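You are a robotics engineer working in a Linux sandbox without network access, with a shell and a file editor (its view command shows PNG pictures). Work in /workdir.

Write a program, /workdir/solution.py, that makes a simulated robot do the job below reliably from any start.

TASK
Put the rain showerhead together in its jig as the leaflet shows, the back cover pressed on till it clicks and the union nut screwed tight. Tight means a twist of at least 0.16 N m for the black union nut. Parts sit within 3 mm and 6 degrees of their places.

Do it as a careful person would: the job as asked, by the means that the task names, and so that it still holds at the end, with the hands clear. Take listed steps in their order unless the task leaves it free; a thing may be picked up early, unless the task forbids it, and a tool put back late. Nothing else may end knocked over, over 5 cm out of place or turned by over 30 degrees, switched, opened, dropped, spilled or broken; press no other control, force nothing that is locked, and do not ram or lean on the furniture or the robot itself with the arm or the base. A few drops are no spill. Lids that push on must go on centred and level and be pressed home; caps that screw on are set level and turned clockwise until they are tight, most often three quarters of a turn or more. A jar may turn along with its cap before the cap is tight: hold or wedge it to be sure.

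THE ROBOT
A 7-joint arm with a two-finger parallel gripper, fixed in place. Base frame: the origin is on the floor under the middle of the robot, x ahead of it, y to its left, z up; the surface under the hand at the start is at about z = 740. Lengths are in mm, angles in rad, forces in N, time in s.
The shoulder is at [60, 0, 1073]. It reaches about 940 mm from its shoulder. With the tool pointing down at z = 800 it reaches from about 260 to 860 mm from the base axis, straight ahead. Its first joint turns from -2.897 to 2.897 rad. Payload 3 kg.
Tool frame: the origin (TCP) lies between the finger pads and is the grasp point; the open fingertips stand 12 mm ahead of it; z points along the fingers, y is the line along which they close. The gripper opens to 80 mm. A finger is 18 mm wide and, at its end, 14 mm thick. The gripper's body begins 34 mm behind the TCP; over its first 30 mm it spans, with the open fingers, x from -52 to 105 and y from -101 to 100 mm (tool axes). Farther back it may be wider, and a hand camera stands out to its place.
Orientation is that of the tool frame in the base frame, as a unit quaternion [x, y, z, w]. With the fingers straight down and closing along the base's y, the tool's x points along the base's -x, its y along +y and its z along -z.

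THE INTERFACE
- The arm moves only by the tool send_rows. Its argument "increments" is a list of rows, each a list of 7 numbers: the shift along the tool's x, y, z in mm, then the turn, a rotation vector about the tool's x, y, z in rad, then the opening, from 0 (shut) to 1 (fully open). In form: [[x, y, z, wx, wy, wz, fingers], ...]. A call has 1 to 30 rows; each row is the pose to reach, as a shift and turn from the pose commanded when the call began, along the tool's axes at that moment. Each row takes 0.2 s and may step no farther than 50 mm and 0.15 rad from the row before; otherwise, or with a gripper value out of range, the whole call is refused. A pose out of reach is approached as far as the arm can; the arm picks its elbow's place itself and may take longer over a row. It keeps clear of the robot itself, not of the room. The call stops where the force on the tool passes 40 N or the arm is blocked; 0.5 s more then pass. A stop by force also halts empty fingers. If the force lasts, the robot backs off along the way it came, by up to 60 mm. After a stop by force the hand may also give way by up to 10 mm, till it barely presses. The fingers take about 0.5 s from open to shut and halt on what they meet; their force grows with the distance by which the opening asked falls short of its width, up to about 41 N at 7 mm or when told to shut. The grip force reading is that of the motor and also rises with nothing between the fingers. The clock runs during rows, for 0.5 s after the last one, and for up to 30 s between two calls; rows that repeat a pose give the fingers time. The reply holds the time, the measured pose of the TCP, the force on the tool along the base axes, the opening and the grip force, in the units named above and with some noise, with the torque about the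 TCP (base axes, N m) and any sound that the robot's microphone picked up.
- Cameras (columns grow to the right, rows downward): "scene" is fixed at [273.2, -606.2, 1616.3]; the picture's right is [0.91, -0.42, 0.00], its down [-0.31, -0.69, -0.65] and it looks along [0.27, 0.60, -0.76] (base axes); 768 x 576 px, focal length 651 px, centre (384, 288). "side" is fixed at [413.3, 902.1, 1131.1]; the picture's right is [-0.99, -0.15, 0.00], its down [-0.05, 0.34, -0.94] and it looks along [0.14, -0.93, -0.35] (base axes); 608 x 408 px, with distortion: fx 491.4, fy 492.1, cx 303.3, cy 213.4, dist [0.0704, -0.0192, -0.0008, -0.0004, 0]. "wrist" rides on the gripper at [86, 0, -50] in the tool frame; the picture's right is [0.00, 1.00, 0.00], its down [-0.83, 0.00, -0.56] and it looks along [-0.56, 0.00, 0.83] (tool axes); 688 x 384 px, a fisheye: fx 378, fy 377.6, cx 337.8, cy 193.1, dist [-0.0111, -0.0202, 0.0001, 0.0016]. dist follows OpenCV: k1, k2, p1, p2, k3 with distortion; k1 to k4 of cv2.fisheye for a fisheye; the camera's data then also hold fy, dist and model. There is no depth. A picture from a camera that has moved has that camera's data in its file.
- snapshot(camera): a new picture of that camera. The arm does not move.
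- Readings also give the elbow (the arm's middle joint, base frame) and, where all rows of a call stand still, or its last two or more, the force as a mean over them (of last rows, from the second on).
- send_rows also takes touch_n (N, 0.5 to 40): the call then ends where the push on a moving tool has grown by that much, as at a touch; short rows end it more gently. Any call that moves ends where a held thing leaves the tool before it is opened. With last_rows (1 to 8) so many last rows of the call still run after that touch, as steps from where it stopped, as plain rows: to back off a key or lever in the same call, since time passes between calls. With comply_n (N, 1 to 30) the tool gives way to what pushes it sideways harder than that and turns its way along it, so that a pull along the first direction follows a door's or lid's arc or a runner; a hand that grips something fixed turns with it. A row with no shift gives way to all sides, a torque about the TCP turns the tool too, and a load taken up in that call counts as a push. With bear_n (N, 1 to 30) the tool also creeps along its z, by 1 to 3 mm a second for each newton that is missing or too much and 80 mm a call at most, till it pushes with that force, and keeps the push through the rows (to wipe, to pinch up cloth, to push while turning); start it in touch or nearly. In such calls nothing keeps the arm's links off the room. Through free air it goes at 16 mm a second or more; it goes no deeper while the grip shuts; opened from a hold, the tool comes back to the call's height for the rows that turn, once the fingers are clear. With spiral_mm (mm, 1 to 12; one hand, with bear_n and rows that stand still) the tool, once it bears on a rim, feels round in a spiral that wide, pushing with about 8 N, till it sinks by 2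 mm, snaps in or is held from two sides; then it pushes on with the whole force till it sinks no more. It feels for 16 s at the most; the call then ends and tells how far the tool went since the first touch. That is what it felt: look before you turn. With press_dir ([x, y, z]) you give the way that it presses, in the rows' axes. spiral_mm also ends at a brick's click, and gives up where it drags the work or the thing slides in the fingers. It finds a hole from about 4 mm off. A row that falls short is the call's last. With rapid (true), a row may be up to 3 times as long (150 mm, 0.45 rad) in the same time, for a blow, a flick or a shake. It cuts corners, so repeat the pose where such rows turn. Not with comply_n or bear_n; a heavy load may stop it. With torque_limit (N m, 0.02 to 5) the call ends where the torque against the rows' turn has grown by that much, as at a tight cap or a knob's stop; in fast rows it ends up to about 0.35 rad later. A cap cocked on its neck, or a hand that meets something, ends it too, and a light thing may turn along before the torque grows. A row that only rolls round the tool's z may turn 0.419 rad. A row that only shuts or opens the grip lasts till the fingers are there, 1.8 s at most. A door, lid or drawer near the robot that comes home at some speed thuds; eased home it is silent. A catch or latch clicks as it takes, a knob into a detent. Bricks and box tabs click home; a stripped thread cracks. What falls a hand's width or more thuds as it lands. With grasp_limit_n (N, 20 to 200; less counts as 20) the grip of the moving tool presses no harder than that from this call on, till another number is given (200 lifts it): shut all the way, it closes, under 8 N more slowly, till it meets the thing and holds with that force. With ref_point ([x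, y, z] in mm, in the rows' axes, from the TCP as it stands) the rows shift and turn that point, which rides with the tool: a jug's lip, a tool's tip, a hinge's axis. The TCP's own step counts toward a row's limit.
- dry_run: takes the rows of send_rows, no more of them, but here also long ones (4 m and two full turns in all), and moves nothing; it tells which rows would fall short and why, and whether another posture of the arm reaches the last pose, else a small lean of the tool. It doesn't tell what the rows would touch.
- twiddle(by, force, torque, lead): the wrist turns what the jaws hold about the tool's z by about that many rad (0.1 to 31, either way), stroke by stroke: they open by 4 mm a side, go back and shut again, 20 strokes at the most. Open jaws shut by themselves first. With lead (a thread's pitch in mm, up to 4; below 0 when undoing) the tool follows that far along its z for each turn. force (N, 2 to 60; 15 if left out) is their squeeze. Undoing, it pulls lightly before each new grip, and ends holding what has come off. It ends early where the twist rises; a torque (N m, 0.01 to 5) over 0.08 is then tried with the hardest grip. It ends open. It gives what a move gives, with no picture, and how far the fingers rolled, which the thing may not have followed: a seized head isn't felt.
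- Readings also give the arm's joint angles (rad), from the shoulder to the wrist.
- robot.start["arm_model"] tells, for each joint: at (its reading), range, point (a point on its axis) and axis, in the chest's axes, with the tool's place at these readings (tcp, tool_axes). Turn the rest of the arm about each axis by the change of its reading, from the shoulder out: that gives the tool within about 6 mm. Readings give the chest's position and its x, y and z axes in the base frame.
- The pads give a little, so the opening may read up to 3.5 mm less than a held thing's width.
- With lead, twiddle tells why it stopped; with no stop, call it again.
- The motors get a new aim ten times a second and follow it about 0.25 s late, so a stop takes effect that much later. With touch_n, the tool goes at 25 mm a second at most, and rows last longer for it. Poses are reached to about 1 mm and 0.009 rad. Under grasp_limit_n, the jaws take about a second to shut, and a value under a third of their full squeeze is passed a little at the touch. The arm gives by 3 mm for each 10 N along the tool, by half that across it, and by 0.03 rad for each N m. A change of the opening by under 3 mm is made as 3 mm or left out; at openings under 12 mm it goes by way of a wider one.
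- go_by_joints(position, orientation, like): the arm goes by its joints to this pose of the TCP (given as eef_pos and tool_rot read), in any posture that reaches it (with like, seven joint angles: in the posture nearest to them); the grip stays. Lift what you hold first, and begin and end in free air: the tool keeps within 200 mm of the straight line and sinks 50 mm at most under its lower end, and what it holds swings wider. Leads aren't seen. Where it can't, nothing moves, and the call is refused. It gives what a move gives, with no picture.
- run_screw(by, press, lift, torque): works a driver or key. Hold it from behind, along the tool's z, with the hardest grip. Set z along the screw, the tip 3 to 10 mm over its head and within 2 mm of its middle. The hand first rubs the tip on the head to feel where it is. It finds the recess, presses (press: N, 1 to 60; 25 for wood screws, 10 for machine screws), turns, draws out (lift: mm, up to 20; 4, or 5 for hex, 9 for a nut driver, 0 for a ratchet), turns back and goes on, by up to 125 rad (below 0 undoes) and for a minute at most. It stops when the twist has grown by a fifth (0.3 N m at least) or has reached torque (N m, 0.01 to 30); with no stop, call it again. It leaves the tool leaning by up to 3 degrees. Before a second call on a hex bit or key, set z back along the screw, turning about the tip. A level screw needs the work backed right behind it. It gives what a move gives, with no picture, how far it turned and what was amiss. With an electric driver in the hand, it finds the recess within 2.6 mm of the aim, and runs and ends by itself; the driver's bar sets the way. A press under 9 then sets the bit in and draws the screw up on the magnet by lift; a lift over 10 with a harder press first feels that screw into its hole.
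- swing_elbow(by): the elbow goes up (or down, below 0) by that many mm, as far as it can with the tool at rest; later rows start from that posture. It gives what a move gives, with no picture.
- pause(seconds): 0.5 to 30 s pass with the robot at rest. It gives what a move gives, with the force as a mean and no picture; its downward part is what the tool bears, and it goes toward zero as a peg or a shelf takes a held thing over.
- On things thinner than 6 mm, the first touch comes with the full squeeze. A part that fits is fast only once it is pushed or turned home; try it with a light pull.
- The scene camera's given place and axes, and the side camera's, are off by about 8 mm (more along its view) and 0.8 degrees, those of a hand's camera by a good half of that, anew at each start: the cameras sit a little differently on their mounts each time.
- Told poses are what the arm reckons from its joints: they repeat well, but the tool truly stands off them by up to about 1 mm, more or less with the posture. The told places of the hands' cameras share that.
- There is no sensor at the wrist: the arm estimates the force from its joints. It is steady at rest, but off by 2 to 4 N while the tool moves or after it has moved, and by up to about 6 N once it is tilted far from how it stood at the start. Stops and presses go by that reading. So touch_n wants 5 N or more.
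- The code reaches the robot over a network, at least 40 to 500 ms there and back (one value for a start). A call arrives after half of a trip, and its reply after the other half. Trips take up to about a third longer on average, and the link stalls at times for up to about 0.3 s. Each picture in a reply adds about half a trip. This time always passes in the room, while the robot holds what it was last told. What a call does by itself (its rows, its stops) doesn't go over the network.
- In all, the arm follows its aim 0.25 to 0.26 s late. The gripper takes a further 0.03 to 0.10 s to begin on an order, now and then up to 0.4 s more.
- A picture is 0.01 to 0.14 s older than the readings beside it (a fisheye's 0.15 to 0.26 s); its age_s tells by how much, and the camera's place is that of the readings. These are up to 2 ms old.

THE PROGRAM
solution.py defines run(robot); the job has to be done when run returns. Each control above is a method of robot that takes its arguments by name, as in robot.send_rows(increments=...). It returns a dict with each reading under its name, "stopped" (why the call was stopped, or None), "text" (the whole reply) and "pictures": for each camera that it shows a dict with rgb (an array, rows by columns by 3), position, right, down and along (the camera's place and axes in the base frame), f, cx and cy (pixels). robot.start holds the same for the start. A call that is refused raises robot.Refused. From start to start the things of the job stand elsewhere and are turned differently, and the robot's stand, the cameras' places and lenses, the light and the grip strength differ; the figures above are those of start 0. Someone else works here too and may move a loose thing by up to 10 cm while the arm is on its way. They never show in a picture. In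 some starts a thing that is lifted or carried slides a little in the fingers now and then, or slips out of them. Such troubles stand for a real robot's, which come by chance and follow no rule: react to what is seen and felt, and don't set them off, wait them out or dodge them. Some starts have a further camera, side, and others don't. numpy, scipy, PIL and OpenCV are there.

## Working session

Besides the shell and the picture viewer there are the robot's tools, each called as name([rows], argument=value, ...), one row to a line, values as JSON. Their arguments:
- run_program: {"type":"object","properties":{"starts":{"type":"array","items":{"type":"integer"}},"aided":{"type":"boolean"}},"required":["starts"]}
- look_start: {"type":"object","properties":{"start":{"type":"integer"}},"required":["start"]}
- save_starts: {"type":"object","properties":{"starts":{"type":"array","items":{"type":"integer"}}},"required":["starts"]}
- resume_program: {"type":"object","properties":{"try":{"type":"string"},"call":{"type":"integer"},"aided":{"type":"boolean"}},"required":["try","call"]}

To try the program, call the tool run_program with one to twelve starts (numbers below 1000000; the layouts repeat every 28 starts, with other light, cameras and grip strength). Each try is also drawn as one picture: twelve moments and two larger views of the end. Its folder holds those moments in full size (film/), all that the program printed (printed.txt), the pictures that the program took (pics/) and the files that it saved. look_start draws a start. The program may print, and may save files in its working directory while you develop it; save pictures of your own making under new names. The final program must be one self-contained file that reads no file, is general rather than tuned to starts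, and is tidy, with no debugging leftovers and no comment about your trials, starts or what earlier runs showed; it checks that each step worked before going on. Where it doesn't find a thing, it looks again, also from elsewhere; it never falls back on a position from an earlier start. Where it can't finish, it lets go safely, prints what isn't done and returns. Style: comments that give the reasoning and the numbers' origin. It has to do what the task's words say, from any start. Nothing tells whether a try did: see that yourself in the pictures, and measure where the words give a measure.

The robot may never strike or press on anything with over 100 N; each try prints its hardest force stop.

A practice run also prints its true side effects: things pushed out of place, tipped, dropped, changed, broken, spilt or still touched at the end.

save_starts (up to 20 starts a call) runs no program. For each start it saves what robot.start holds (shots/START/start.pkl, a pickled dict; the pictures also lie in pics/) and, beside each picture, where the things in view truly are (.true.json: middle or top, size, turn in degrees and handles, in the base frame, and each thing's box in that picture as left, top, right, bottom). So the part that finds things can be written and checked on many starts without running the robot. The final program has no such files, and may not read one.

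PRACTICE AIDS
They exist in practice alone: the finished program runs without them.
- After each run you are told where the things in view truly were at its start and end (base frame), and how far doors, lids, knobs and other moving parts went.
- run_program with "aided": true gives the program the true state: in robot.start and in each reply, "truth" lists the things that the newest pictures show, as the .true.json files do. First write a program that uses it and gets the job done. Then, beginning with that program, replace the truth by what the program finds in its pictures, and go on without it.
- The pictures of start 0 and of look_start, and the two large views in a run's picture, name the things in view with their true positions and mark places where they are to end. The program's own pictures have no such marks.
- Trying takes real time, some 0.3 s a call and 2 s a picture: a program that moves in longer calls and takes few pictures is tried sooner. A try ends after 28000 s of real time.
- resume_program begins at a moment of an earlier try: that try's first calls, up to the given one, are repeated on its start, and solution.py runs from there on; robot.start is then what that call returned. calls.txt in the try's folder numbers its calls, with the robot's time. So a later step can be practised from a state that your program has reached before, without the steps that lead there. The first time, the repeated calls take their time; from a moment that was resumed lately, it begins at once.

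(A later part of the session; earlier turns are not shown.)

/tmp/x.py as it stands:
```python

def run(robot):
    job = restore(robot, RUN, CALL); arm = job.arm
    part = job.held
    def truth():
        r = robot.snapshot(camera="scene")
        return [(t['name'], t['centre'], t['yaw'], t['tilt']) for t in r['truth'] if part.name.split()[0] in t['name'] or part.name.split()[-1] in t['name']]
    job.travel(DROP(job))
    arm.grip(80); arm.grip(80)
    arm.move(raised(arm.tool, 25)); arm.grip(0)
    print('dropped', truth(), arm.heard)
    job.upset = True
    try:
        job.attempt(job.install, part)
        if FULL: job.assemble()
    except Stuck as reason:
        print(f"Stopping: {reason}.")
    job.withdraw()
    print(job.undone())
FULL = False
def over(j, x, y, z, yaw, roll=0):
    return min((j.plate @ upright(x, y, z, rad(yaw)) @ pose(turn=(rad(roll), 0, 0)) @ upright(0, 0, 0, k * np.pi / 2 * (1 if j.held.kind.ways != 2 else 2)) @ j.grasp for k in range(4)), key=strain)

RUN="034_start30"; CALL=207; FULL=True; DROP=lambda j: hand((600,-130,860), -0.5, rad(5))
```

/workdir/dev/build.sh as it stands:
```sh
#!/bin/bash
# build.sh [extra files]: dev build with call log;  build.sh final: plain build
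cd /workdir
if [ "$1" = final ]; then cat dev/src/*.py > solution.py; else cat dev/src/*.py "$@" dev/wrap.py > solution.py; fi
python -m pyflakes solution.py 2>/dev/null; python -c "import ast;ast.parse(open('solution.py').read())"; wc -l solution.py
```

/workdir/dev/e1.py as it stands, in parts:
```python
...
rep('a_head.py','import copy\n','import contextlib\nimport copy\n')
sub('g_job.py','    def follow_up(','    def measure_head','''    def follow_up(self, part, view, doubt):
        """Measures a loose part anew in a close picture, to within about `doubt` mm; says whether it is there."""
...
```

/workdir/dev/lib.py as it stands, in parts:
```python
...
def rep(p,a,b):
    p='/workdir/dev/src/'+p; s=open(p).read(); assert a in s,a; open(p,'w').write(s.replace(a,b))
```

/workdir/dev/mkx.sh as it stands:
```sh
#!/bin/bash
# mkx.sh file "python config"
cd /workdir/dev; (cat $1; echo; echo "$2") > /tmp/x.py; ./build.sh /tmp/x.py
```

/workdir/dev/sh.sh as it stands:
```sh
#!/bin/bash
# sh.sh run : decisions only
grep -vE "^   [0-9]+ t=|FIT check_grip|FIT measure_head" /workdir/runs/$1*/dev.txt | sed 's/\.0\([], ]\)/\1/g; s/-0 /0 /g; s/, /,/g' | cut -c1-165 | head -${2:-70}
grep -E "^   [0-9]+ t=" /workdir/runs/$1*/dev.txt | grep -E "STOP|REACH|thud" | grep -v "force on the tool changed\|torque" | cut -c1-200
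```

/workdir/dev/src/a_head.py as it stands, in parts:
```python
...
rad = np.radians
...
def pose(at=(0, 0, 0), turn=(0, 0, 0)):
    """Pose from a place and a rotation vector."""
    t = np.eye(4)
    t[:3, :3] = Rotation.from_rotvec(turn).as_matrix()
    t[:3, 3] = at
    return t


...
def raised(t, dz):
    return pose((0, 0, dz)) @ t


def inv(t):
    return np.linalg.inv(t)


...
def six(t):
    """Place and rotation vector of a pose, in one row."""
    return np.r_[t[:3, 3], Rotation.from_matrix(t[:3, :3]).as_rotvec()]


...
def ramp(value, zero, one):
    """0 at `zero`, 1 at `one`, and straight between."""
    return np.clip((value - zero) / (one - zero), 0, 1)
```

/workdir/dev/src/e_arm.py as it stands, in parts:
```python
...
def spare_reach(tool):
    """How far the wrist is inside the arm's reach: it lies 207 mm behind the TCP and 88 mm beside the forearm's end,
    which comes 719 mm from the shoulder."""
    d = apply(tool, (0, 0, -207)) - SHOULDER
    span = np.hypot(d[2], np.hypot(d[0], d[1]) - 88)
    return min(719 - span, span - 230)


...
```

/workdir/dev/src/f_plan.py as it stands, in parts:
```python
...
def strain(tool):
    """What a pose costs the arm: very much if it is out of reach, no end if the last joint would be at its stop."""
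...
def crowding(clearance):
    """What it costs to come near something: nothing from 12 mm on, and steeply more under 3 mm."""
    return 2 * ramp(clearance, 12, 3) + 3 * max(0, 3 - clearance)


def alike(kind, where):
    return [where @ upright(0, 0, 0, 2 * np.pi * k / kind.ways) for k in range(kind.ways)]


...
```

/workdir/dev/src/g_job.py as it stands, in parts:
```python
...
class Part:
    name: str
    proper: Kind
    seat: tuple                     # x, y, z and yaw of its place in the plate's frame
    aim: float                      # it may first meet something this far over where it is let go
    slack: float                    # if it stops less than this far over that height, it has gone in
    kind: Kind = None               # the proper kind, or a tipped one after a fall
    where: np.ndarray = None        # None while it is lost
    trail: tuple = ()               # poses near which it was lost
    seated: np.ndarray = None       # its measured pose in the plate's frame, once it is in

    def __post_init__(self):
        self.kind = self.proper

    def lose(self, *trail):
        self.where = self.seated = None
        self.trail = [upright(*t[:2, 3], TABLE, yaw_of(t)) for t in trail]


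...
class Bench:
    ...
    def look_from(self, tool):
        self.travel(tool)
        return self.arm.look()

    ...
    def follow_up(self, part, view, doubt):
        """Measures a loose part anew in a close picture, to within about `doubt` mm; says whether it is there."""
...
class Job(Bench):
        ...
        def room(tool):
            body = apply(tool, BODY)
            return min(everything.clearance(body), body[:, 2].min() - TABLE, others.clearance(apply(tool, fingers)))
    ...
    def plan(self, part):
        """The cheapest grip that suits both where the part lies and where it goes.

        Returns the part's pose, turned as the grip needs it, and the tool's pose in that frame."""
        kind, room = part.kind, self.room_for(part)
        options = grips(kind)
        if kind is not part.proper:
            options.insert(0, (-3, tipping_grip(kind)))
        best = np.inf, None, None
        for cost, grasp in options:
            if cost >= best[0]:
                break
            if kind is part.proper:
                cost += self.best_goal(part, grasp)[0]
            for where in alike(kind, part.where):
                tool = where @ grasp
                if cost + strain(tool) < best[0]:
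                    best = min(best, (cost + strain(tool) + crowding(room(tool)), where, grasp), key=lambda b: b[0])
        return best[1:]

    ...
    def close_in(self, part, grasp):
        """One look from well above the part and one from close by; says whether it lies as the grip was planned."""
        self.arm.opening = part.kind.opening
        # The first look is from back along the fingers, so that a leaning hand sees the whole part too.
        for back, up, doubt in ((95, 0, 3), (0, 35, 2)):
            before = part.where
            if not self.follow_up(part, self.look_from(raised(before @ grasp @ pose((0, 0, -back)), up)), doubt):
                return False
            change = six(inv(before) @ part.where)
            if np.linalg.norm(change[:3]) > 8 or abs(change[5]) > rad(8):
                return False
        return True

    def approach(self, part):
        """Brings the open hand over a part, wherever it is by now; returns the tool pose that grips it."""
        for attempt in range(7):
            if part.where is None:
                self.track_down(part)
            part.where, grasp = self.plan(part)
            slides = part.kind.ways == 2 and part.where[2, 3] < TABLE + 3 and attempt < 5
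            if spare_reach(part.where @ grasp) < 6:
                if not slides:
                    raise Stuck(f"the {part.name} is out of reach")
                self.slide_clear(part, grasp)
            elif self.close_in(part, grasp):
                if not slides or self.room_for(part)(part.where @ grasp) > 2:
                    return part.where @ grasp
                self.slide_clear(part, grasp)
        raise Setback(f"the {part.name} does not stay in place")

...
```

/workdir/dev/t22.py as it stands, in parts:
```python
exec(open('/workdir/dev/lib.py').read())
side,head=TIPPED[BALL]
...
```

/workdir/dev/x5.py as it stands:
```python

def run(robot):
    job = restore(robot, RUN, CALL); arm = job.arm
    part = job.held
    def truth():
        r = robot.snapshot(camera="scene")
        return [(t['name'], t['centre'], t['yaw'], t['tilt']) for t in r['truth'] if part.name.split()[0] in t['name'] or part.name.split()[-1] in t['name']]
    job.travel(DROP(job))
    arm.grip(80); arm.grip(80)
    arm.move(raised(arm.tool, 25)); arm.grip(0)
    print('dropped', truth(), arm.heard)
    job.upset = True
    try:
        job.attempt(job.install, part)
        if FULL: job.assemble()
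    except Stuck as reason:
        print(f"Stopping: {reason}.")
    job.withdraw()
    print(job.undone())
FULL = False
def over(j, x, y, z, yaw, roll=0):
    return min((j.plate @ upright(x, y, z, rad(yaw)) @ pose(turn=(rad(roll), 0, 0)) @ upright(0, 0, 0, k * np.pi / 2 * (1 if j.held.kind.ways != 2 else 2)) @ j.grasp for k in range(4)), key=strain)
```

```bash
cd /workdir/dev; ./sh.sh 041
```

```text
6 recover
8 take union nut
8 track_down union nut
10 clues union nut
   -> ['[603.9 -133.9 784.8 0 0 0]','[253.4 180.2 740 0 0 0]','[251.4 242.2 740 0 0 0]']
10 examine union nut
   -> True ('[604.4 -132.2 784.8 0 0 -0]','proper') [([605,-132,800],-179,1)] best [0.82,0.78,0.45,0.43]
14 plan union nut
   plan: part [604.4 -132.2 784.8 0 0 -105] grasp [0 0 25 0 0 0] twist -1.62 reach 243
  17 FIT follow_up s=0.91 d=[0.7 0 0.1 0 0 0] est [604.3,-132.8,799] true black [605,-132,800] -179 1 [785,814]
  19 FIT follow_up s=0.81 d=[-0.3 0.2 0.4 0 0 0] est [604.5,-132.6,799.4] true black [605,-132,800] -179 1 [785,814]
23 put union nut
31 inspect union nut
  33 FIT inspect s=0.58 d=[0.3 -0.1 -0.4 -0.1 0.5 -0] est [641.6,-93.8,824.5] true black [643,-93,825] -60 0 [811,839]
   seated [0 -0.3 61 0 0 -75]
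33 tighten_nut
98 nut_height
   -> 0.4
```

```bash
cd /workdir/dev; ./mkx.sh x5.py 'RUN="034_start30"; CALL=154; FULL=False; DROP=lambda j: hand((600,250,805), 0.4+1.4, rad(72))'
```

```text
1604 solution.py
```

resume_program(try="034_start30", call=154, aided=true)

```text
start 30: the program ran to its end; ended at 309 s after 3 calls; force stops 1, the hardest at 40 N; side effects: rain limiter is still touched; picture: runs/042_start30/film.png
truly, at the start (base frame, mm): grey nozzle strip middle [421.0, 250.0, 747.0], turned 90.0 degrees; blue nozzle strip middle [687.0, 124.0, 747.0], turned -94.0 degrees; blue nozzle strip middle [557.0, 106.0, 747.0], turned 64.0 degrees; grey nozzle strip middle [778.0, -8.0, 747.0], turned 93.0 degrees; white water spreader middle [548.0, 328.0, 745.0], turned 134.0 degrees; green flow limiter middle [853.0, -277.0, 746.0], turned -74.0 degrees; red strainer washer middle [454.0, -274.0, 745.0], turned 30.0 degrees; chrome ball joint middle [493.0, -405.0, 762.0], turned 132.0 degrees; shower back cover middle [683.0, -301.0, 766.0], turned -177.0 degrees; black union nut middle [478.0, -152.0, 754.0], turned -159.0 degrees; shower face plate middle [643.0, -94.0, 764.0], turned -90.0 degrees; showerhead leaflet middle [931.0, 41.0, 873.0], turned -84.0 degrees
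truly, at the end (base frame, mm): green flow limiter middle [599.0, 261.0, 814.0], turned 23.0 degrees; red strainer washer middle [454.0, -274.0, 745.0], turned 30.0 degrees; chrome ball joint middle [493.0, -405.0, 762.0], turned 132.0 degrees; shower back cover middle [643.0, -93.0, 788.0], turned -180.0 degrees; black union nut middle [478.0, -152.0, 754.0], turned -159.0 degrees; shower face plate middle [643.0, -93.0, 764.0], turned -90.0 degrees; showerhead leaflet middle [931.0, 41.0, 873.0], turned -84.0 degrees
<run_path>.Setback: the arm did not get through (stopped in row 6: the force on the tool passed its limit at 40 N (the readings are from after the stop); the commanded pose is now the measured one)
```

```bash
cd /workdir/dev; ./sh.sh 042; ./mkx.sh x5.py 'RUN="034_start30"; CALL=207; FULL=False; DROP=lambda j: hand((600,250,800), 0.4+1.4, rad(72))'
```

```text
Traceback (most recent call last):
  File "solution.py",line 1602,in run
    try: _run(LOG)
         ~~~~^^^^^
  File "solution.py",line 1487,in run
    job.travel(DROP(job))
    ~~~~~~~~~~^^^^^^^^^^^
  File "solution.py",line 913,in travel
    self.arm.move(*(raised(path[i],heights[i] - path[i][2,3]) for i in corners),target,step=25 if self.held else 40)
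    ~~~~~~~~~~~~~^^^^^^^^^^^^^^^^^^^^^^^^^^^^^^^^^^^^^^^^^^^^^^^^^^^^^^^^^^^^^^^^^^^^^^^^^^^^^^^^^^^^^^^^^^^^^^^^^^^^^^^
  File "solution.py",line 669,in move
    raise Setback(f"the arm did not get through ({self.reading['stopped'] or 'out of reach'})")
<run_path>.Setback: the arm did not get through (stopped in row 6: the force on the tool passed its limit at 40 N (the readings are from after the stop); the command

   3 t=309 move<travel<run n=6  p=[601.7, 250.7, 821.8] F=[3.6, 2.0, 2.4] Mz=0.16 w=18.2/33.6  STOP stopped in row 6: the force on the tool passed its limit at 40 N (the readings are from af 
1604 solution.py
```

resume_program(try="034_start30", call=207, aided=true)

```text
start 30: the program ran to its end; ended at 401 s after 3 calls; force stops 1, the hardest at 40 N; side effects: rain nut is still touched; picture: runs/043_start30/film.png
truly, at the start (base frame, mm): grey nozzle strip middle [421.0, 250.0, 747.0], turned 90.0 degrees; blue nozzle strip middle [687.0, 124.0, 747.0], turned -94.0 degrees; blue nozzle strip middle [557.0, 106.0, 747.0], turned 64.0 degrees; grey nozzle strip middle [778.0, -8.0, 747.0], turned 93.0 degrees; white water spreader middle [548.0, 328.0, 745.0], turned 134.0 degrees; green flow limiter middle [853.0, -277.0, 746.0], turned -74.0 degrees; red strainer washer middle [454.0, -274.0, 745.0], turned 30.0 degrees; chrome ball joint middle [493.0, -405.0, 762.0], turned 132.0 degrees; shower back cover middle [683.0, -301.0, 766.0], turned -177.0 degrees; black union nut middle [478.0, -152.0, 754.0], turned -159.0 degrees; shower face plate middle [643.0, -94.0, 764.0], turned -90.0 degrees; showerhead leaflet middle [931.0, 41.0, 873.0], turned -84.0 degrees
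truly, at the end (base frame, mm): chrome ball joint middle [643.0, -93.0, 830.0], turned 162.0 degrees; shower back cover middle [643.0, -94.0, 788.0], turned -180.0 degrees; black union nut middle [598.0, 261.0, 819.0], turned -25.0 degrees; shower face plate middle [643.0, -94.0, 764.0], turned -90.0 degrees; showerhead leaflet middle [931.0, 41.0, 873.0], turned -84.0 degrees
<run_path>.Setback: the arm did not get through (stopped in row 3: the force on the tool passed its limit at 40 N (the readings are from after the stop); the commanded pose is now the measured one)
```

```bash
cd /workdir/dev; ./sh.sh 043
```

```text
Traceback (most recent call last):
  File "solution.py",line 1602,in run
    try: _run(LOG)
         ~~~~^^^^^
  File "solution.py",line 1487,in run
    job.travel(DROP(job))
    ~~~~~~~~~~^^^^^^^^^^^
  File "solution.py",line 913,in travel
    self.arm.move(*(raised(path[i],heights[i] - path[i][2,3]) for i in corners),target,step=25 if self.held else 40)
    ~~~~~~~~~~~~~^^^^^^^^^^^^^^^^^^^^^^^^^^^^^^^^^^^^^^^^^^^^^^^^^^^^^^^^^^^^^^^^^^^^^^^^^^^^^^^^^^^^^^^^^^^^^^^^^^^^^^^
  File "solution.py",line 669,in move
    raise Setback(f"the arm did not get through ({self.reading['stopped'] or 'out of reach'})")
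<run_path>.Setback: the arm did not get through (stopped in row 3: the force on the tool passed its limit at 40 N (the readings are from after the stop); the command

   3 t=401 move<travel<run n=3  p=[600.4, 250.7, 821.5] F=[4.0, 2.5, 5.5] Mz=0.22 w=41.0/33.6  STOP stopped in row 3: the force on the tool passed its limit at 40 N (the readings are from af 
```

```bash
cd /workdir/dev; ./mkx.sh x5.py 'RUN="034_start30"; CALL=154; FULL=False; DROP=lambda j: hand((560,330,835), 0.5+1.4, rad(66))'
```

```text
1604 solution.py
```

resume_program(try="034_start30", call=154, aided=true)

```text
start 30: the program ran to its end; ended at 364 s after 34 calls; force stops 0; side effects: none; picture: runs/044_start30/film.png
truly, at the start (base frame, mm): grey nozzle strip middle [421.0, 250.0, 747.0], turned 90.0 degrees; blue nozzle strip middle [687.0, 124.0, 747.0], turned -94.0 degrees; blue nozzle strip middle [557.0, 106.0, 747.0], turned 64.0 degrees; grey nozzle strip middle [778.0, -8.0, 747.0], turned 93.0 degrees; white water spreader middle [548.0, 328.0, 745.0], turned 134.0 degrees; green flow limiter middle [853.0, -277.0, 746.0], turned -74.0 degrees; red strainer washer middle [454.0, -274.0, 745.0], turned 30.0 degrees; chrome ball joint middle [493.0, -405.0, 762.0], turned 132.0 degrees; shower back cover middle [683.0, -301.0, 766.0], turned -177.0 degrees; black union nut middle [478.0, -152.0, 754.0], turned -159.0 degrees; shower face plate middle [643.0, -94.0, 764.0], turned -90.0 degrees; showerhead leaflet middle [931.0, 41.0, 873.0], turned -84.0 degrees
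truly, at the end (base frame, mm): green flow limiter middle [644.0, -94.0, 792.0], turned -9.0 degrees; red strainer washer middle [454.0, -274.0, 745.0], turned 30.0 degrees; chrome ball joint middle [493.0, -405.0, 762.0], turned 132.0 degrees; shower back cover middle [643.0, -93.0, 788.0], turned -180.0 degrees; black union nut middle [478.0, -152.0, 754.0], turned -159.0 degrees; shower face plate middle [643.0, -93.0, 764.0], turned -90.0 degrees; showerhead leaflet middle [931.0, 41.0, 873.0], turned -84.0 degrees
dropped [('green flow limiter', [541.0, 390.0, 746.0], 35.0, 0)] snap
['strainer washer in place', 'ball joint in place', 'union nut in place', 'union nut tight']
```

```bash
cd /workdir/dev; ./sh.sh 044; ./mkx.sh x5.py 'RUN="034_start30"; CALL=207; FULL=False; DROP=lambda j: hand((560,330,830), 0.5+1.4, rad(66))'
```

```text
8 recover
10 take flow limiter
10 track_down flow limiter
13 clues flow limiter
   -> ['[540.6 390.3 740 0 0 0]']
13 examine flow limiter
   -> True ('[540.3 389.5 740 0 0 0]','proper') [([541,390,746],35,0)] best [0.98,0.98,0.64,0.64]
17 plan flow limiter
   plan: part [540.3 389.5 740 0 0 60] grasp [0 0 17 0 0 0] twist 0.42 reach 178
  19 FIT follow_up s=0.93 d=[-0.2 0 -0.2 0 0 -0] est [540.3,389.4,745.8] true green [541,390,746] 35 0 [740,752]
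  21 FIT follow_up s=0.95 d=[0.4 0 -0.2 0 0 -0] est [540.4,389.7,745.6] true green [541,390,746] 35 0 [740,752]
24 put flow limiter
31 inspect flow limiter
  33 FIT inspect s=0.77 d=[-0.3 0.3 0 0.1 -0.6 -0] est [642.1,-93.5,791.8] true green [644,-94,792] -9 0 [786,798]
   seated [0.3 0.4 36 0 0 -75]
1604 solution.py
```

resume_program(try="034_start30", call=207, aided=true)

```text
start 30: the program ran to its end; ended at 450 s after 32 calls; force stops 0; side effects: none; picture: runs/045_start30/film.png
truly, at the start (base frame, mm): grey nozzle strip middle [421.0, 250.0, 747.0], turned 90.0 degrees; blue nozzle strip middle [687.0, 124.0, 747.0], turned -94.0 degrees; blue nozzle strip middle [557.0, 106.0, 747.0], turned 64.0 degrees; grey nozzle strip middle [778.0, -8.0, 747.0], turned 93.0 degrees; white water spreader middle [548.0, 328.0, 745.0], turned 134.0 degrees; green flow limiter middle [853.0, -277.0, 746.0], turned -74.0 degrees; red strainer washer middle [454.0, -274.0, 745.0], turned 30.0 degrees; chrome ball joint middle [493.0, -405.0, 762.0], turned 132.0 degrees; shower back cover middle [683.0, -301.0, 766.0], turned -177.0 degrees; black union nut middle [478.0, -152.0, 754.0], turned -159.0 degrees; shower face plate middle [643.0, -94.0, 764.0], turned -90.0 degrees; showerhead leaflet middle [931.0, 41.0, 873.0], turned -84.0 degrees
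truly, at the end (base frame, mm): chrome ball joint middle [643.0, -93.0, 830.0], turned 162.0 degrees; shower back cover middle [643.0, -94.0, 788.0], turned -180.0 degrees; black union nut middle [576.0, 278.0, 754.0], turned 96.0 degrees; showerhead leaflet middle [931.0, 41.0, 873.0], turned -84.0 degrees
dropped [('black union nut', [576.0, 278.0, 754.0], 96.0, 180)] snap
Setback: the arm did not get through (out of reach).
Setback: the arm did not get through (out of reach).
Setback: the arm did not get through (out of reach).
Setback: the arm did not get through (out of reach).
Setback: the arm did not get through (out of reach).
Setback: the arm did not get through (out of reach).
Stopping: the same step failed six times.
['union nut in place', 'union nut tight']
```

```bash
cd /workdir/dev; ./sh.sh 045
```

```text
7 recover
9 take union nut
9 track_down union nut
12 clues union nut
   -> ['[573.9 274.9 740 0 0 0]','[249.9 302.9 740 0 0 0]','[419.9 548.9 740 0 0 0]']
12 examine union nut
   -> True ('[575.6 278 740 0 0 0]','head') [([576,278,754],96,180)] best [0.95,0.79,0.45,0.44]
16 plan union nut
   plan: part [575.6 278 740 0 0 45] grasp [7 0 21.8 0 47 0] twist 0.33 reach 46
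17 SETBACK in take: the arm did not get through (out of reach)
17 recover
19 take union nut
19 plan union nut
   plan: part [575.6 278 740 0 0 45] grasp [7 0 21.8 0 47 0] twist 0.33 reach 46
20 SETBACK in take: the arm did not get through (out of reach)
20 recover
22 take union nut
22 plan union nut
   plan: part [575.6 278 740 0 0 45] grasp [7 0 21.8 0 47 0] twist 0.33 reach 46
23 SETBACK in take: the arm did not get through (out of reach)
23 recover
24 take union nut
24 plan union nut
   plan: part [575.6 278 740 0 0 45] grasp [7 0 21.8 0 47 0] twist 0.33 reach 46
25 SETBACK in take: the arm did not get through (out of reach)
25 recover
26 take union nut
26 plan union nut
   plan: part [575.6 278 740 0 0 45] grasp [7 0 21.8 0 47 0] twist 0.33 reach 46
27 SETBACK in take: the arm did not get through (out of reach)
27 recover
28 take union nut
28 plan union nut
   plan: part [575.6 278 740 0 0 45] grasp [7 0 21.8 0 47 0] twist 0.33 reach 46
29 SETBACK in take: the arm did not get through (out of reach)
29 recover
   17 t=427 move<travel<look_from n=15  p=[623.9, 324.3, 862.2] F=[3.4, -1.6, 0.2] Mz=-0.23 w=55.0/0.1   OUT OF REACH
   20 t=431 move<travel<look_from n=7  p=[624.0, 323.6, 899.3] F=[3.8, -2.0, 0.2] Mz=-0.3 w=55.0/0.1   OUT OF REACH
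   22 t=434 recover<attempt<run n=2  p=[622.0, 322.0, 932.5] F=[3.2, -0.5, -1.2] Mz=-0.24 w=61.1/0.1   OUT OF REACH
   23 t=435 move<travel<look_from n=7  p=[622.1, 322.9, 900.0] F=[2.9, -2.2, 0.3] Mz=-0.19 w=55.0/0.0   OUT OF REACH
   25 t=438 move<travel<look_from n=7  p=[621.9, 323.0, 899.9] F=[1.9, -1.4, 0.6] Mz=-0.17 w=55.0/0.0   OUT OF REACH
   27 t=441 move<travel<look_from n=7  p=[621.9, 323.0, 899.9] F=[1.8, -1.4, 0.6] Mz=-0.16 w=55.0/0.0   OUT OF REACH
   29 t=444 move<travel<look_from n=7  p=[621.3, 322.7, 899.0] F=[1.9, -1.3, 1.7] Mz=-0.12 w=55.0/0.1   OUT OF REACH
   31 t=447 recover<withdraw<run n=2  p=[619.4, 322.3, 932.2] F=[2.8, -1.5, -1.0] Mz=-0.19 w=61.1/0.0   OUT OF REACH
```

```bash
cd /workdir/dev; cat > /tmp/ed.py <<'EOF'
exec(open('/workdir/dev/lib.py').read())
rep('g_job.py','''    seated: np.ndarray = None       # its measured''','''    tried: tuple = ()               # tool poses in which the hand has gone for it
    seated: np.ndarray = None       # its measured''')
rep('g_job.py','''                    best = min(best, (cost + strain(tool) + crowding(room(tool)), where, grasp), key=lambda b: b[0])
''','''                    total = cost + strain(tool) + crowding(room(tool)) + 2 * sum(likeness(tool, t) for t in part.tried)
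                    best = min(best, (total, where, grasp), key=lambda b: b[0])
''')
rep('g_job.py','''        """The cheapest grip that suits both where the part lies and where it goes.
''','''        """The cheapest grip that suits both where the part lies and where it goes; one that has failed costs more.
''')
rep('g_job.py','''            part.where, grasp = self.plan(part)
''','''            part.where, grasp = self.plan(part)
            part.tried += (part.where @ grasp,)
''')
rep('g_job.py','''            if not self.follow_up(part, self.look_from(raised(before @ grasp @ pose((0, 0, -back)), up)), doubt):
                return False
''','''            tool = raised(before @ grasp @ pose((0, 0, -back)), up)
            if spare_reach(tool) > 3 and not self.follow_up(part, self.look_from(tool), doubt):
                return False
''')
rep('f_plan.py','''def alike(kind''','''def likeness(tool, other):
    """1 for the same tool pose, 0 for one that is 20 mm or 20 degrees away."""
    d = six(inv(other) @ tool)
    return ramp(np.linalg.norm(d[:3]), 20, 0) * ramp(np.linalg.norm(d[3:]), rad(20), 0)


def alike(kind''')
EOF
python /tmp/ed.py; ./mkx.sh x5.py 'RUN="034_start30"; CALL=207; FULL=False; DROP=lambda j: hand((560,330,830), 0.5+1.4, rad(66))'
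```

```text
1614 solution.py
```

resume_program(try="034_start30", call=207, aided=true)

```text
start 30: the program ran to its end; ended at 527 s after 67 calls; force stops 0; side effects: none; picture: runs/046_start30/film.png
truly, at the start (base frame, mm): grey nozzle strip middle [421.0, 250.0, 747.0], turned 90.0 degrees; blue nozzle strip middle [687.0, 124.0, 747.0], turned -94.0 degrees; blue nozzle strip middle [557.0, 106.0, 747.0], turned 64.0 degrees; grey nozzle strip middle [778.0, -8.0, 747.0], turned 93.0 degrees; white water spreader middle [548.0, 328.0, 745.0], turned 134.0 degrees; green flow limiter middle [853.0, -277.0, 746.0], turned -74.0 degrees; red strainer washer middle [454.0, -274.0, 745.0], turned 30.0 degrees; chrome ball joint middle [493.0, -405.0, 762.0], turned 132.0 degrees; shower back cover middle [683.0, -301.0, 766.0], turned -177.0 degrees; black union nut middle [478.0, -152.0, 754.0], turned -159.0 degrees; shower face plate middle [643.0, -94.0, 764.0], turned -90.0 degrees; showerhead leaflet middle [931.0, 41.0, 873.0], turned -84.0 degrees
truly, at the end (base frame, mm): chrome ball joint middle [643.0, -93.0, 830.0], turned 166.0 degrees; shower back cover middle [643.0, -93.0, 788.0], turned 180.0 degrees; black union nut middle [643.0, -93.0, 825.0], turned 145.0 degrees; shower face plate middle [643.0, -93.0, 764.0], turned -90.0 degrees; showerhead leaflet middle [931.0, 41.0, 873.0], turned -84.0 degrees
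dropped [('black union nut', [576.0, 278.0, 754.0], 96.0, 180)] snap
['union nut tight']
```

```bash
cd /workdir/dev; ./sh.sh 046
```

```text
7 recover
9 take union nut
9 track_down union nut
12 clues union nut
   -> ['[574.1 274.6 740 0 0 0]','[248.1 302.6 740 0 0 0]','[420.1 548.6 740 0 0 0]']
12 examine union nut
   -> True ('[575.6 278 740 0 0 0]','head') [([576,278,754],96,180)] best [0.95,0.78,0.45,0.43]
16 plan union nut
   plan: part [575.6 278 740 0 0 45] grasp [7 0 21.8 0 47 0] twist 0.33 reach 46
  18 FIT follow_up s=0.90 d=[0.2 -0.1 0.2 0 0 0] est [575.8,278,754.3] true black [576,278,754] 96 180 [740,768]
21 set_down union nut
26 take union nut
26 track_down union nut
29 clues union nut
   -> ['[535.4 294.3 740 0 0 0]','[417.4 546.3 740 0 0 0]','[249.4 286.3 740 0 0 0]']
29 examine union nut
   -> True ('[535.3 297.4 740 0 0 120.8]','side') [([536,298,761],-149,90)] best [0.92,0.92,0.92,0.64]
33 plan union nut
   plan: part [535.3 297.4 740 0 0 120.8] grasp [7 0 23.8 0 47 0] twist 1.59 reach 194
  35 FIT follow_up s=0.91 d=[-0.1 0.4 -0.2 0 0 0.1] est [535,297.2,760.9] true black [536,298,761] -149 90 [732,790]
  37 FIT follow_up s=0.87 d=[-0.1 -0.4 -0.2 0 0 0.1] est [535.4,297.3,760.7] true black [536,298,761] -149 90 [732,790]
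40 set_down union nut
44 take union nut
44 track_down union nut
46 clues union nut
   -> ['[558 302.7 740 0 0 0]','[420 546.7 740 0 0 0]','[248 286.7 740 0 0 0]']
46 examine union nut
   -> True ('[558 304.5 740 0 0 -0]','proper') [([559,305,754],175,0)] best [1,1,0.44,0.44]
50 plan union nut
   plan: part [558 304.5 740 0 0 45] grasp [0 0 25 0 0 0] twist 0.29 reach 213
  52 FIT follow_up s=0.99 d=[-0.4 0.1 -0.1 0 0 0] est [557.6,304.3,754] true black [559,305,754] 175 0 [740,768]
  54 FIT follow_up s=0.96 d=[0.1 -0.3 0 0 0 0] est [557.9,304.2,753.9] true black [559,305,754] 175 0 [740,768]
57 put union nut
64 inspect union nut
  66 FIT inspect s=0.52 d=[0.4 -0.2 -0.2 0.1 1.1 0] est [641.9,-93.7,824.7] true black [643,-93,825] 145 0 [811,839]
   seated [-0.1 -0.4 61 0 0 -75]
```

```bash
cd /workdir/dev; ./build.sh
```

```text
1590 solution.py
```

run_program(starts=[34,35,36,37,38,39,40,41], aided=true)

```text
start 34: the program ran to its end; ended at 614 s after 294 calls; force stops 0; side effects: none; picture: runs/047_start34/film.png
truly, at the start (base frame, mm): grey nozzle strip middle [475.0, 231.0, 747.0], turned -101.0 degrees; blue nozzle strip middle [669.0, 367.0, 747.0], turned -87.0 degrees; blue nozzle strip middle [602.0, 390.0, 747.0], turned -93.0 degrees; grey nozzle strip middle [784.0, 434.0, 747.0], turned -91.0 degrees; white water spreader middle [475.0, 547.0, 745.0], turned -94.0 degrees; green flow limiter middle [540.0, -31.0, 746.0], turned 66.0 degrees; red strainer washer middle [775.0, -270.0, 745.0], turned 154.0 degrees; chrome ball joint middle [549.0, -270.0, 762.0], turned -92.0 degrees; shower back cover middle [691.0, -129.0, 767.0], turned -87.0 degrees; black union nut middle [539.0, -118.0, 754.0], turned -3.0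 degrees; shower face plate middle [643.0, 106.0, 764.0], turned -90.0 degrees
truly, at the end (base frame, mm): grey nozzle strip middle [706.0, 106.0, 761.0], turned -90.0 degrees; blue nozzle strip middle [619.0, 106.0, 761.0], turned -90.0 degrees; blue nozzle strip middle [667.0, 106.0, 761.0], turned -90.0 degrees; grey nozzle strip middle [580.0, 106.0, 761.0], turned -90.0 degrees; white water spreader middle [643.0, 106.0, 774.0], turned -90.0 degrees; green flow limiter middle [643.0, 106.0, 792.0], turned 20.0 degrees; red strainer washer middle [643.0, 106.0, 803.0], turned -175.0 degrees; chrome ball joint middle [643.0, 106.0, 830.0], turned -62.0 degrees; shower back cover middle [643.0, 106.0, 788.0], turned -90.0 degrees; black union nut middle [643.0, 106.0, 817.0], turned 12.0 degrees; shower face plate middle [643.0, 106.0, 764.0], turned -90.0 degrees; showerhead leaflet middle [956.0, 201.0, 873.0], turned -90.0 degrees
The showerhead is together and its nut is tight.

start 35: the program ran to its end; ended at 582 s after 290 calls; force stops 0; side effects: none; picture: runs/047_start35/film.png
truly, at the start (base frame, mm): grey nozzle strip middle [410.0, 269.0, 747.0], turned 98.0 degrees; blue nozzle strip middle [661.0, 262.0, 747.0], turned 83.0 degrees; blue nozzle strip middle [567.0, 228.0, 747.0], turned -79.0 degrees; grey nozzle strip middle [736.0, 397.0, 747.0], turned 164.0 degrees; white water spreader middle [437.0, 94.0, 745.0], turned -38.0 degrees; green flow limiter middle [674.0, 134.0, 746.0], turned -21.0 degrees; red strainer washer middle [794.0, -100.0, 745.0], turned 125.0 degrees; chrome ball joint middle [652.0, -183.0, 762.0], turned 17.0 degrees; shower back cover middle [732.0, -312.0, 767.0], turned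 -94.0 degrees; black union nut middle [532.0, -234.0, 754.0], turned -172.0 degrees; shower face plate middle [643.0, -44.0, 764.0], turned -90.0 degrees
truly, at the end (base frame, mm): grey nozzle strip middle [705.0, -43.0, 761.0], turned 90.0 degrees; blue nozzle strip middle [667.0, -43.0, 761.0], turned 90.0 degrees; blue nozzle strip middle [619.0, -43.0, 761.0], turned -90.0 degrees; grey nozzle strip middle [580.0, -44.0, 761.0], turned -90.0 degrees; white water spreader middle [643.0, -43.0, 774.0], turned -90.0 degrees; green flow limiter middle [643.0, -44.0, 792.0], turned -68.0 degrees; red strainer washer middle [642.0, -44.0, 803.0], turned 126.0 degrees; chrome ball joint middle [643.0, -44.0, 830.0], turned 30.0 degrees; shower back cover middle [643.0, -43.0, 788.0], turned -90.0 degrees; black union nut middle [643.0, -43.0, 817.0], turned -155.0 degrees; shower face plate middle [643.0, -43.0, 764.0], turned -90.0 degrees; showerhead leaflet middle [962.0, 24.0, 873.0], turned -92.0 degrees
The showerhead is together and its nut is tight.

start 36: the program ran to its end; ended at 596 s after 294 calls; force stops 0; side effects: none; picture: runs/047_start36/film.png
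truly, at the start (base frame, mm): grey nozzle strip middle [449.0, 217.0, 747.0], turned -151.0 degrees; blue nozzle strip middle [444.0, -77.0, 747.0], turned 118.0 degrees; blue nozzle strip middle [602.0, 135.0, 747.0], turned -85.0 degrees; grey nozzle strip middle [711.0, 163.0, 747.0], turned 140.0 degrees; white water spreader middle [651.0, 317.0, 745.0], turned 116.0 degrees; green flow limiter middle [527.0, 61.0, 746.0], turned 75.0 degrees; red strainer washer middle [484.0, -204.0, 745.0], turned -58.0 degrees; chrome ball joint middle [689.0, -220.0, 762.0], turned -83.0 degrees; shower back cover middle [648.0, -420.0, 766.0], turned 130.0 degrees; black union nut middle [369.0, -273.0, 754.0], turned -176.0 degrees; shower face plate middle [643.0, -94.0, 764.0], turned -90.0 degrees
truly, at the end (base frame, mm): grey nozzle strip middle [706.0, -94.0, 761.0], turned -90.0 degrees; blue nozzle strip middle [619.0, -94.0, 761.0], turned -90.0 degrees; blue nozzle strip middle [668.0, -94.0, 761.0], turned -90.0 degrees; grey nozzle strip middle [581.0, -95.0, 761.0], turned -90.0 degrees; white water spreader middle [643.0, -94.0, 774.0], turned 90.0 degrees; green flow limiter middle [643.0, -94.0, 792.0], turned 106.0 degrees; red strainer washer middle [643.0, -95.0, 803.0], turned -47.0 degrees; chrome ball joint middle [643.0, -94.0, 830.0], turned -142.0 degrees; shower back cover middle [643.0, -94.0, 788.0], turned -180.0 degrees; black union nut middle [643.0, -94.0, 817.0], turned -146.0 degrees; shower face plate middle [643.0, -94.0, 764.0], turned -90.0 degrees; showerhead leaflet middle [945.0, -32.0, 873.0], turned -91.0 degrees
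The showerhead is together and its nut is tight.

start 37: the program ran to its end; ended at 595 s after 289 calls; force stops 0; side effects: none; picture: runs/047_start37/film.png
truly, at the start (base frame, mm): grey nozzle strip middle [212.0, 490.0, 747.0], turned 174.0 degrees; blue nozzle strip middle [262.0, 733.0, 747.0], turned 30.0 degrees; blue nozzle strip middle [349.0, 563.0, 747.0], turned -66.0 degrees; grey nozzle strip middle [396.0, 355.0, 747.0], turned 109.0 degrees; white water spreader middle [288.0, 671.0, 745.0], turned -45.0 degrees; green flow limiter middle [641.0, 198.0, 746.0], turned -10.0 degrees; red strainer washer middle [496.0, 167.0, 745.0], turned -52.0 degrees; chrome ball joint middle [674.0, 146.0, 762.0], turned 1.0 degrees; shower back cover middle [823.0, 294.0, 767.0], turned -67.0 degrees; black union nut middle [519.0, 246.0, 754.0], turned -142.0 degrees; shower face plate middle [556.0, 424.0, 764.0], turned -45.0 degrees
truly, at the end (base frame, mm): grey nozzle strip middle [511.0, 379.0, 761.0], turned 135.0 degrees; blue nozzle strip middle [538.0, 407.0, 761.0], turned 135.0 degrees; blue nozzle strip middle [572.0, 441.0, 761.0], turned -45.0 degrees; grey nozzle strip middle [600.0, 468.0, 761.0], turned 135.0 degrees; white water spreader middle [555.0, 424.0, 774.0], turned -45.0 degrees; green flow limiter middle [555.0, 423.0, 792.0], turned -24.0 degrees; red strainer washer middle [555.0, 424.0, 803.0], turned -42.0 degrees; chrome ball joint middle [555.0, 424.0, 830.0], turned 44.0 degrees; shower back cover middle [556.0, 424.0, 788.0], turned -45.0 degrees; black union nut middle [556.0, 424.0, 817.0], turned -127.0 degrees; shower face plate middle [556.0, 424.0, 764.0], turned -45.0 degrees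; showerhead leaflet middle [628.0, 678.0, 873.0], turned -39.0 degrees
The showerhead is together and its nut is tight.

start 38: the program ran to its end; ended at 680 s after 298 calls; force stops 0; side effects: none; picture: runs/047_start38/film.png
truly, at the start (base frame, mm): grey nozzle strip middle [432.0, -25.0, 747.0], turned -106.0 degrees; blue nozzle strip middle [673.0, 283.0, 747.0], turned -79.0 degrees; blue nozzle strip middle [534.0, 118.0, 747.0], turned 8.0 degrees; grey nozzle strip middle [461.0, 204.0, 747.0], turned 165.0 degrees; white water spreader middle [451.0, 337.0, 745.0], turned -70.0 degrees; green flow limiter middle [438.0, -269.0, 746.0], turned 164.0 degrees; red strainer washer middle [599.0, -169.0, 745.0], turned -101.0 degrees; chrome ball joint middle [709.0, -293.0, 762.0], turned -145.0 degrees; shower back cover middle [879.0, -294.0, 766.0], turned -84.0 degrees; black union nut middle [446.0, -173.0, 754.0], turned -60.0 degrees; shower face plate middle [643.0, -44.0, 764.0], turned -90.0 degrees
truly, at the end (base frame, mm): grey nozzle strip middle [706.0, -45.0, 761.0], turned -90.0 degrees; blue nozzle strip middle [619.0, -44.0, 761.0], turned -91.0 degrees; blue nozzle strip middle [667.0, -44.0, 761.0], turned 90.0 degrees; grey nozzle strip middle [580.0, -44.0, 761.0], turned -90.0 degrees; white water spreader middle [643.0, -44.0, 774.0], turned -91.0 degrees; green flow limiter middle [643.0, -44.0, 792.0], turned -166.0 degrees; red strainer washer middle [643.0, -44.0, 803.0], turned 179.0 degrees; chrome ball joint middle [643.0, -44.0, 830.0], turned -120.0 degrees; shower back cover middle [643.0, -44.0, 788.0], turned -90.0 degrees; black union nut middle [643.0, -44.0, 817.0], turned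 -46.0 degrees; shower face plate middle [643.0, -44.0, 764.0], turned -90.0 degrees; showerhead leaflet middle [912.0, 145.0, 873.0], turned -79.0 degrees
The showerhead is together and its nut is tight.

start 39: the program ran to its end; ended at 580 s after 297 calls; force stops 0; side effects: none; picture: runs/047_start39/film.png
truly, at the start (base frame, mm): grey nozzle strip middle [641.0, 360.0, 747.0], turned 1.0 degrees; blue nozzle strip middle [670.0, 65.0, 747.0], turned 93.0 degrees; blue nozzle strip middle [462.0, -86.0, 747.0], turned 105.0 degrees; grey nozzle strip middle [769.0, 59.0, 747.0], turned 75.0 degrees; white water spreader middle [820.0, 193.0, 745.0], turned 98.0 degrees; green flow limiter middle [589.0, -293.0, 746.0], turned 159.0 degrees; red strainer washer middle [789.0, -253.0, 745.0], turned 85.0 degrees; chrome ball joint middle [489.0, -429.0, 762.0], turned 99.0 degrees; shower back cover middle [644.0, -437.0, 766.0], turned -170.0 degrees; black union nut middle [497.0, -331.0, 754.0], turned 166.0 degrees
truly, at the end (base frame, mm): grey nozzle strip middle [706.0, -144.0, 761.0], turned 90.0 degrees; blue nozzle strip middle [667.0, -144.0, 761.0], turned 90.0 degrees; blue nozzle strip middle [619.0, -144.0, 761.0], turned -90.0 degrees; grey nozzle strip middle [580.0, -144.0, 761.0], turned 90.0 degrees; white water spreader middle [643.0, -144.0, 774.0], turned 90.0 degrees; green flow limiter middle [643.0, -144.0, 792.0], turned 97.0 degrees; red strainer washer middle [643.0, -144.0, 803.0], turned 93.0 degrees; chrome ball joint middle [643.0, -144.0, 830.0], turned 128.0 degrees; shower back cover middle [643.0, -144.0, 788.0], turned -180.0 degrees; black union nut middle [643.0, -144.0, 817.0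], turned -164.0 degrees; shower face plate middle [643.0, -144.0, 764.0], turned -90.0 degrees; showerhead leaflet middle [938.0, -108.0, 873.0], turned -88.0 degrees
Setback: the strainer washer does not sit in its place.
The showerhead is together and its nut is tight.

start 40: the program ran to its end; ended at 690 s after 339 calls; force stops 0; side effects: none; picture: runs/047_start40/film.png
truly, at the start (base frame, mm): grey nozzle strip middle [539.0, 177.0, 747.0], turned -84.0 degrees; blue nozzle strip middle [734.0, 266.0, 747.0], turned -97.0 degrees; blue nozzle strip middle [634.0, 211.0, 747.0], turned -119.0 degrees; grey nozzle strip middle [430.0, 112.0, 747.0], turned 63.0 degrees; white water spreader middle [598.0, 328.0, 745.0], turned -89.0 degrees; green flow limiter middle [563.0, -296.0, 746.0], turned -42.0 degrees; red strainer washer middle [573.0, -374.0, 745.0], turned -9.0 degrees; chrome ball joint middle [809.0, -125.0, 762.0], turned 0.0 degrees; shower back cover middle [791.0, -303.0, 767.0], turned -87.0 degrees; black union nut middle [560.0, -225.0, 754.0], turned -45.0 degrees; shower face plate middle [643.0, -44.0, 764.0], turned -90.0 degrees
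truly, at the end (base frame, mm): grey nozzle strip middle [706.0, -45.0, 761.0], turned -90.0 degrees; blue nozzle strip middle [619.0, -44.0, 761.0], turned -90.0 degrees; blue nozzle strip middle [667.0, -44.0, 761.0], turned -90.0 degrees; grey nozzle strip middle [580.0, -44.0, 761.0], turned 90.0 degrees; white water spreader middle [643.0, -44.0, 774.0], turned -91.0 degrees; green flow limiter middle [643.0, -44.0, 792.0], turned -26.0 degrees; red strainer washer middle [643.0, -44.0, 803.0], turned 21.0 degrees; chrome ball joint middle [643.0, -44.0, 830.0], turned 105.0 degrees; shower back cover middle [643.0, -44.0, 788.0], turned -90.0 degrees; black union nut middle [643.0, -44.0, 817.0], turned -30.0 degrees; shower face plate middle [643.0, -44.0, 764.0], turned -90.0 degrees; showerhead leaflet middle [890.0, 124.0, 873.0], turned -89.0 degrees
Setback: the blue strip 3 is not in the hand.
Setback: the blue strip 3 does not sit in its place.
The showerhead is together and its nut is tight.

start 41: the program ran to its end; ended at 588 s after 284 calls; force stops 0; side effects: none; picture: runs/047_start41/film.png
truly, at the start (base frame, mm): grey nozzle strip middle [794.0, 106.0, 747.0], turned -87.0 degrees; blue nozzle strip middle [567.0, 330.0, 747.0], turned -149.0 degrees; blue nozzle strip middle [613.0, 167.0, 747.0], turned -110.0 degrees; grey nozzle strip middle [728.0, 197.0, 747.0], turned -78.0 degrees; white water spreader middle [434.0, 74.0, 745.0], turned 173.0 degrees; green flow limiter middle [505.0, -196.0, 746.0], turned -4.0 degrees; red strainer washer middle [792.0, -76.0, 745.0], turned 156.0 degrees; chrome ball joint middle [442.0, -293.0, 762.0], turned -6.0 degrees; shower back cover middle [701.0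, -304.0, 766.0], turned 85.0 degrees; black union nut middle [462.0, -412.0, 754.0], turned 149.0 degrees
truly, at the end (base frame, mm): grey nozzle strip middle [706.0, -43.0, 761.0], turned 90.0 degrees; blue nozzle strip middle [667.0, -43.0, 761.0], turned -90.0 degrees; blue nozzle strip middle [619.0, -44.0, 761.0], turned -90.0 degrees; grey nozzle strip middle [580.0, -44.0, 761.0], turned -90.0 degrees; white water spreader middle [643.0, -44.0, 774.0], turned 90.0 degrees; green flow limiter middle [642.0, -44.0, 792.0], turned 11.0 degrees; red strainer washer middle [642.0, -44.0, 803.0], turned 160.0 degrees; chrome ball joint middle [643.0, -43.0, 830.0], turned 25.0 degrees; shower back cover middle [643.0, -44.0, 788.0], turned 90.0 degrees; black union nut middle [643.0, -44.0, 817.0], turned 179.0 degrees; shower face plate middle [643.0, -44.0, 764.0], turned -90.0 degrees; showerhead leaflet middle [944.0, -73.0, 873.0], turned -91.0 degrees
The showerhead is together and its nut is tight.
```

```bash
cd /workdir/dev; python rep.py 047
```

```text
047_start34 F (9, 266) click [28] spirals [208] nut ['-0.3'] [(282, 3), (288, 3)] j3 0.79 heard [] gbj 1
    low follow:0.59@196chrome check_:0.78@104grey measur:0.57@104 inspec:0.49@228black
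     72 track_down blue strip 2; 74 examine blue strip 2
047_start35 F (14, 248) click [25] spirals [] nut ['-1.1'] [(224, 7), (277, 3), (284, 3)] j3 1.68 heard [] gbj 1
    low follow:0.66@186chrome check_:0.78@111white measur:0.6@93 inspec:0.54@216black
047_start36 F (6, 270) click [20] spirals [] nut ['0.3'] [(239, 4), (280, 3), (288, 3)] j3 1.32 heard [] gbj 1
    low follow:0.73@53blue check_:0.82@115white measur:0.67@170 inspec:0.46@221black
047_start37 F (7, 167) click [23] spirals [115, 168, 204] nut ['0.7'] [(277, 3), (283, 3)] j3 0.90 heard [] gbj 0
    low follow:0.45@191chrome check_:0.67@92grey measur:0.59@92 inspec:0.56@224black
047_start38 F (12, 280) click [24] spirals [169, 208] nut ['0.1'] [(287, 4), (292, 4)] j3 1.78 heard [] gbj 1
    low follow:0.79@192chrome check_:0.8@130shower measur:0.6@91 inspec:0.47@173green
047_start39 F (6, 222) click [25] spirals [] nut ['-0.4'] [(273, 5), (285, 3), (291, 3)] j3 1.19 heard [] gbj 1
    low follow:0.49@194chrome check_:0.65@57grey measur:0.54@191 inspec:0.31@185red
     187 recover
047_start40 F (16, 302) click [25] spirals [165, 217] nut ['-3.6'] [(328, 3), (333, 4)] j3 1.15 heard [] gbj 1
    low follow:0.77@240chrome check_:0.54@57blue measur:0.6@141 inspec:0.4@70blue
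     37 SETBACK in take: the blue strip 3 is not in the hand; 37 recover; 39 track_down blue strip 3; 41 examine blue strip 3; 66 recover; 72 track_down blue strip 3; 74 examine blue strip 3
047_start41 F (7, 253) click [24] spirals [] nut ['-0.2'] [(272, 10), (278, 15)] j3 1.49 heard [] gbj 1
    low follow:0.58@193chrome check_:0.83@114white measur:0.64@173 inspec:0.57@225black
```

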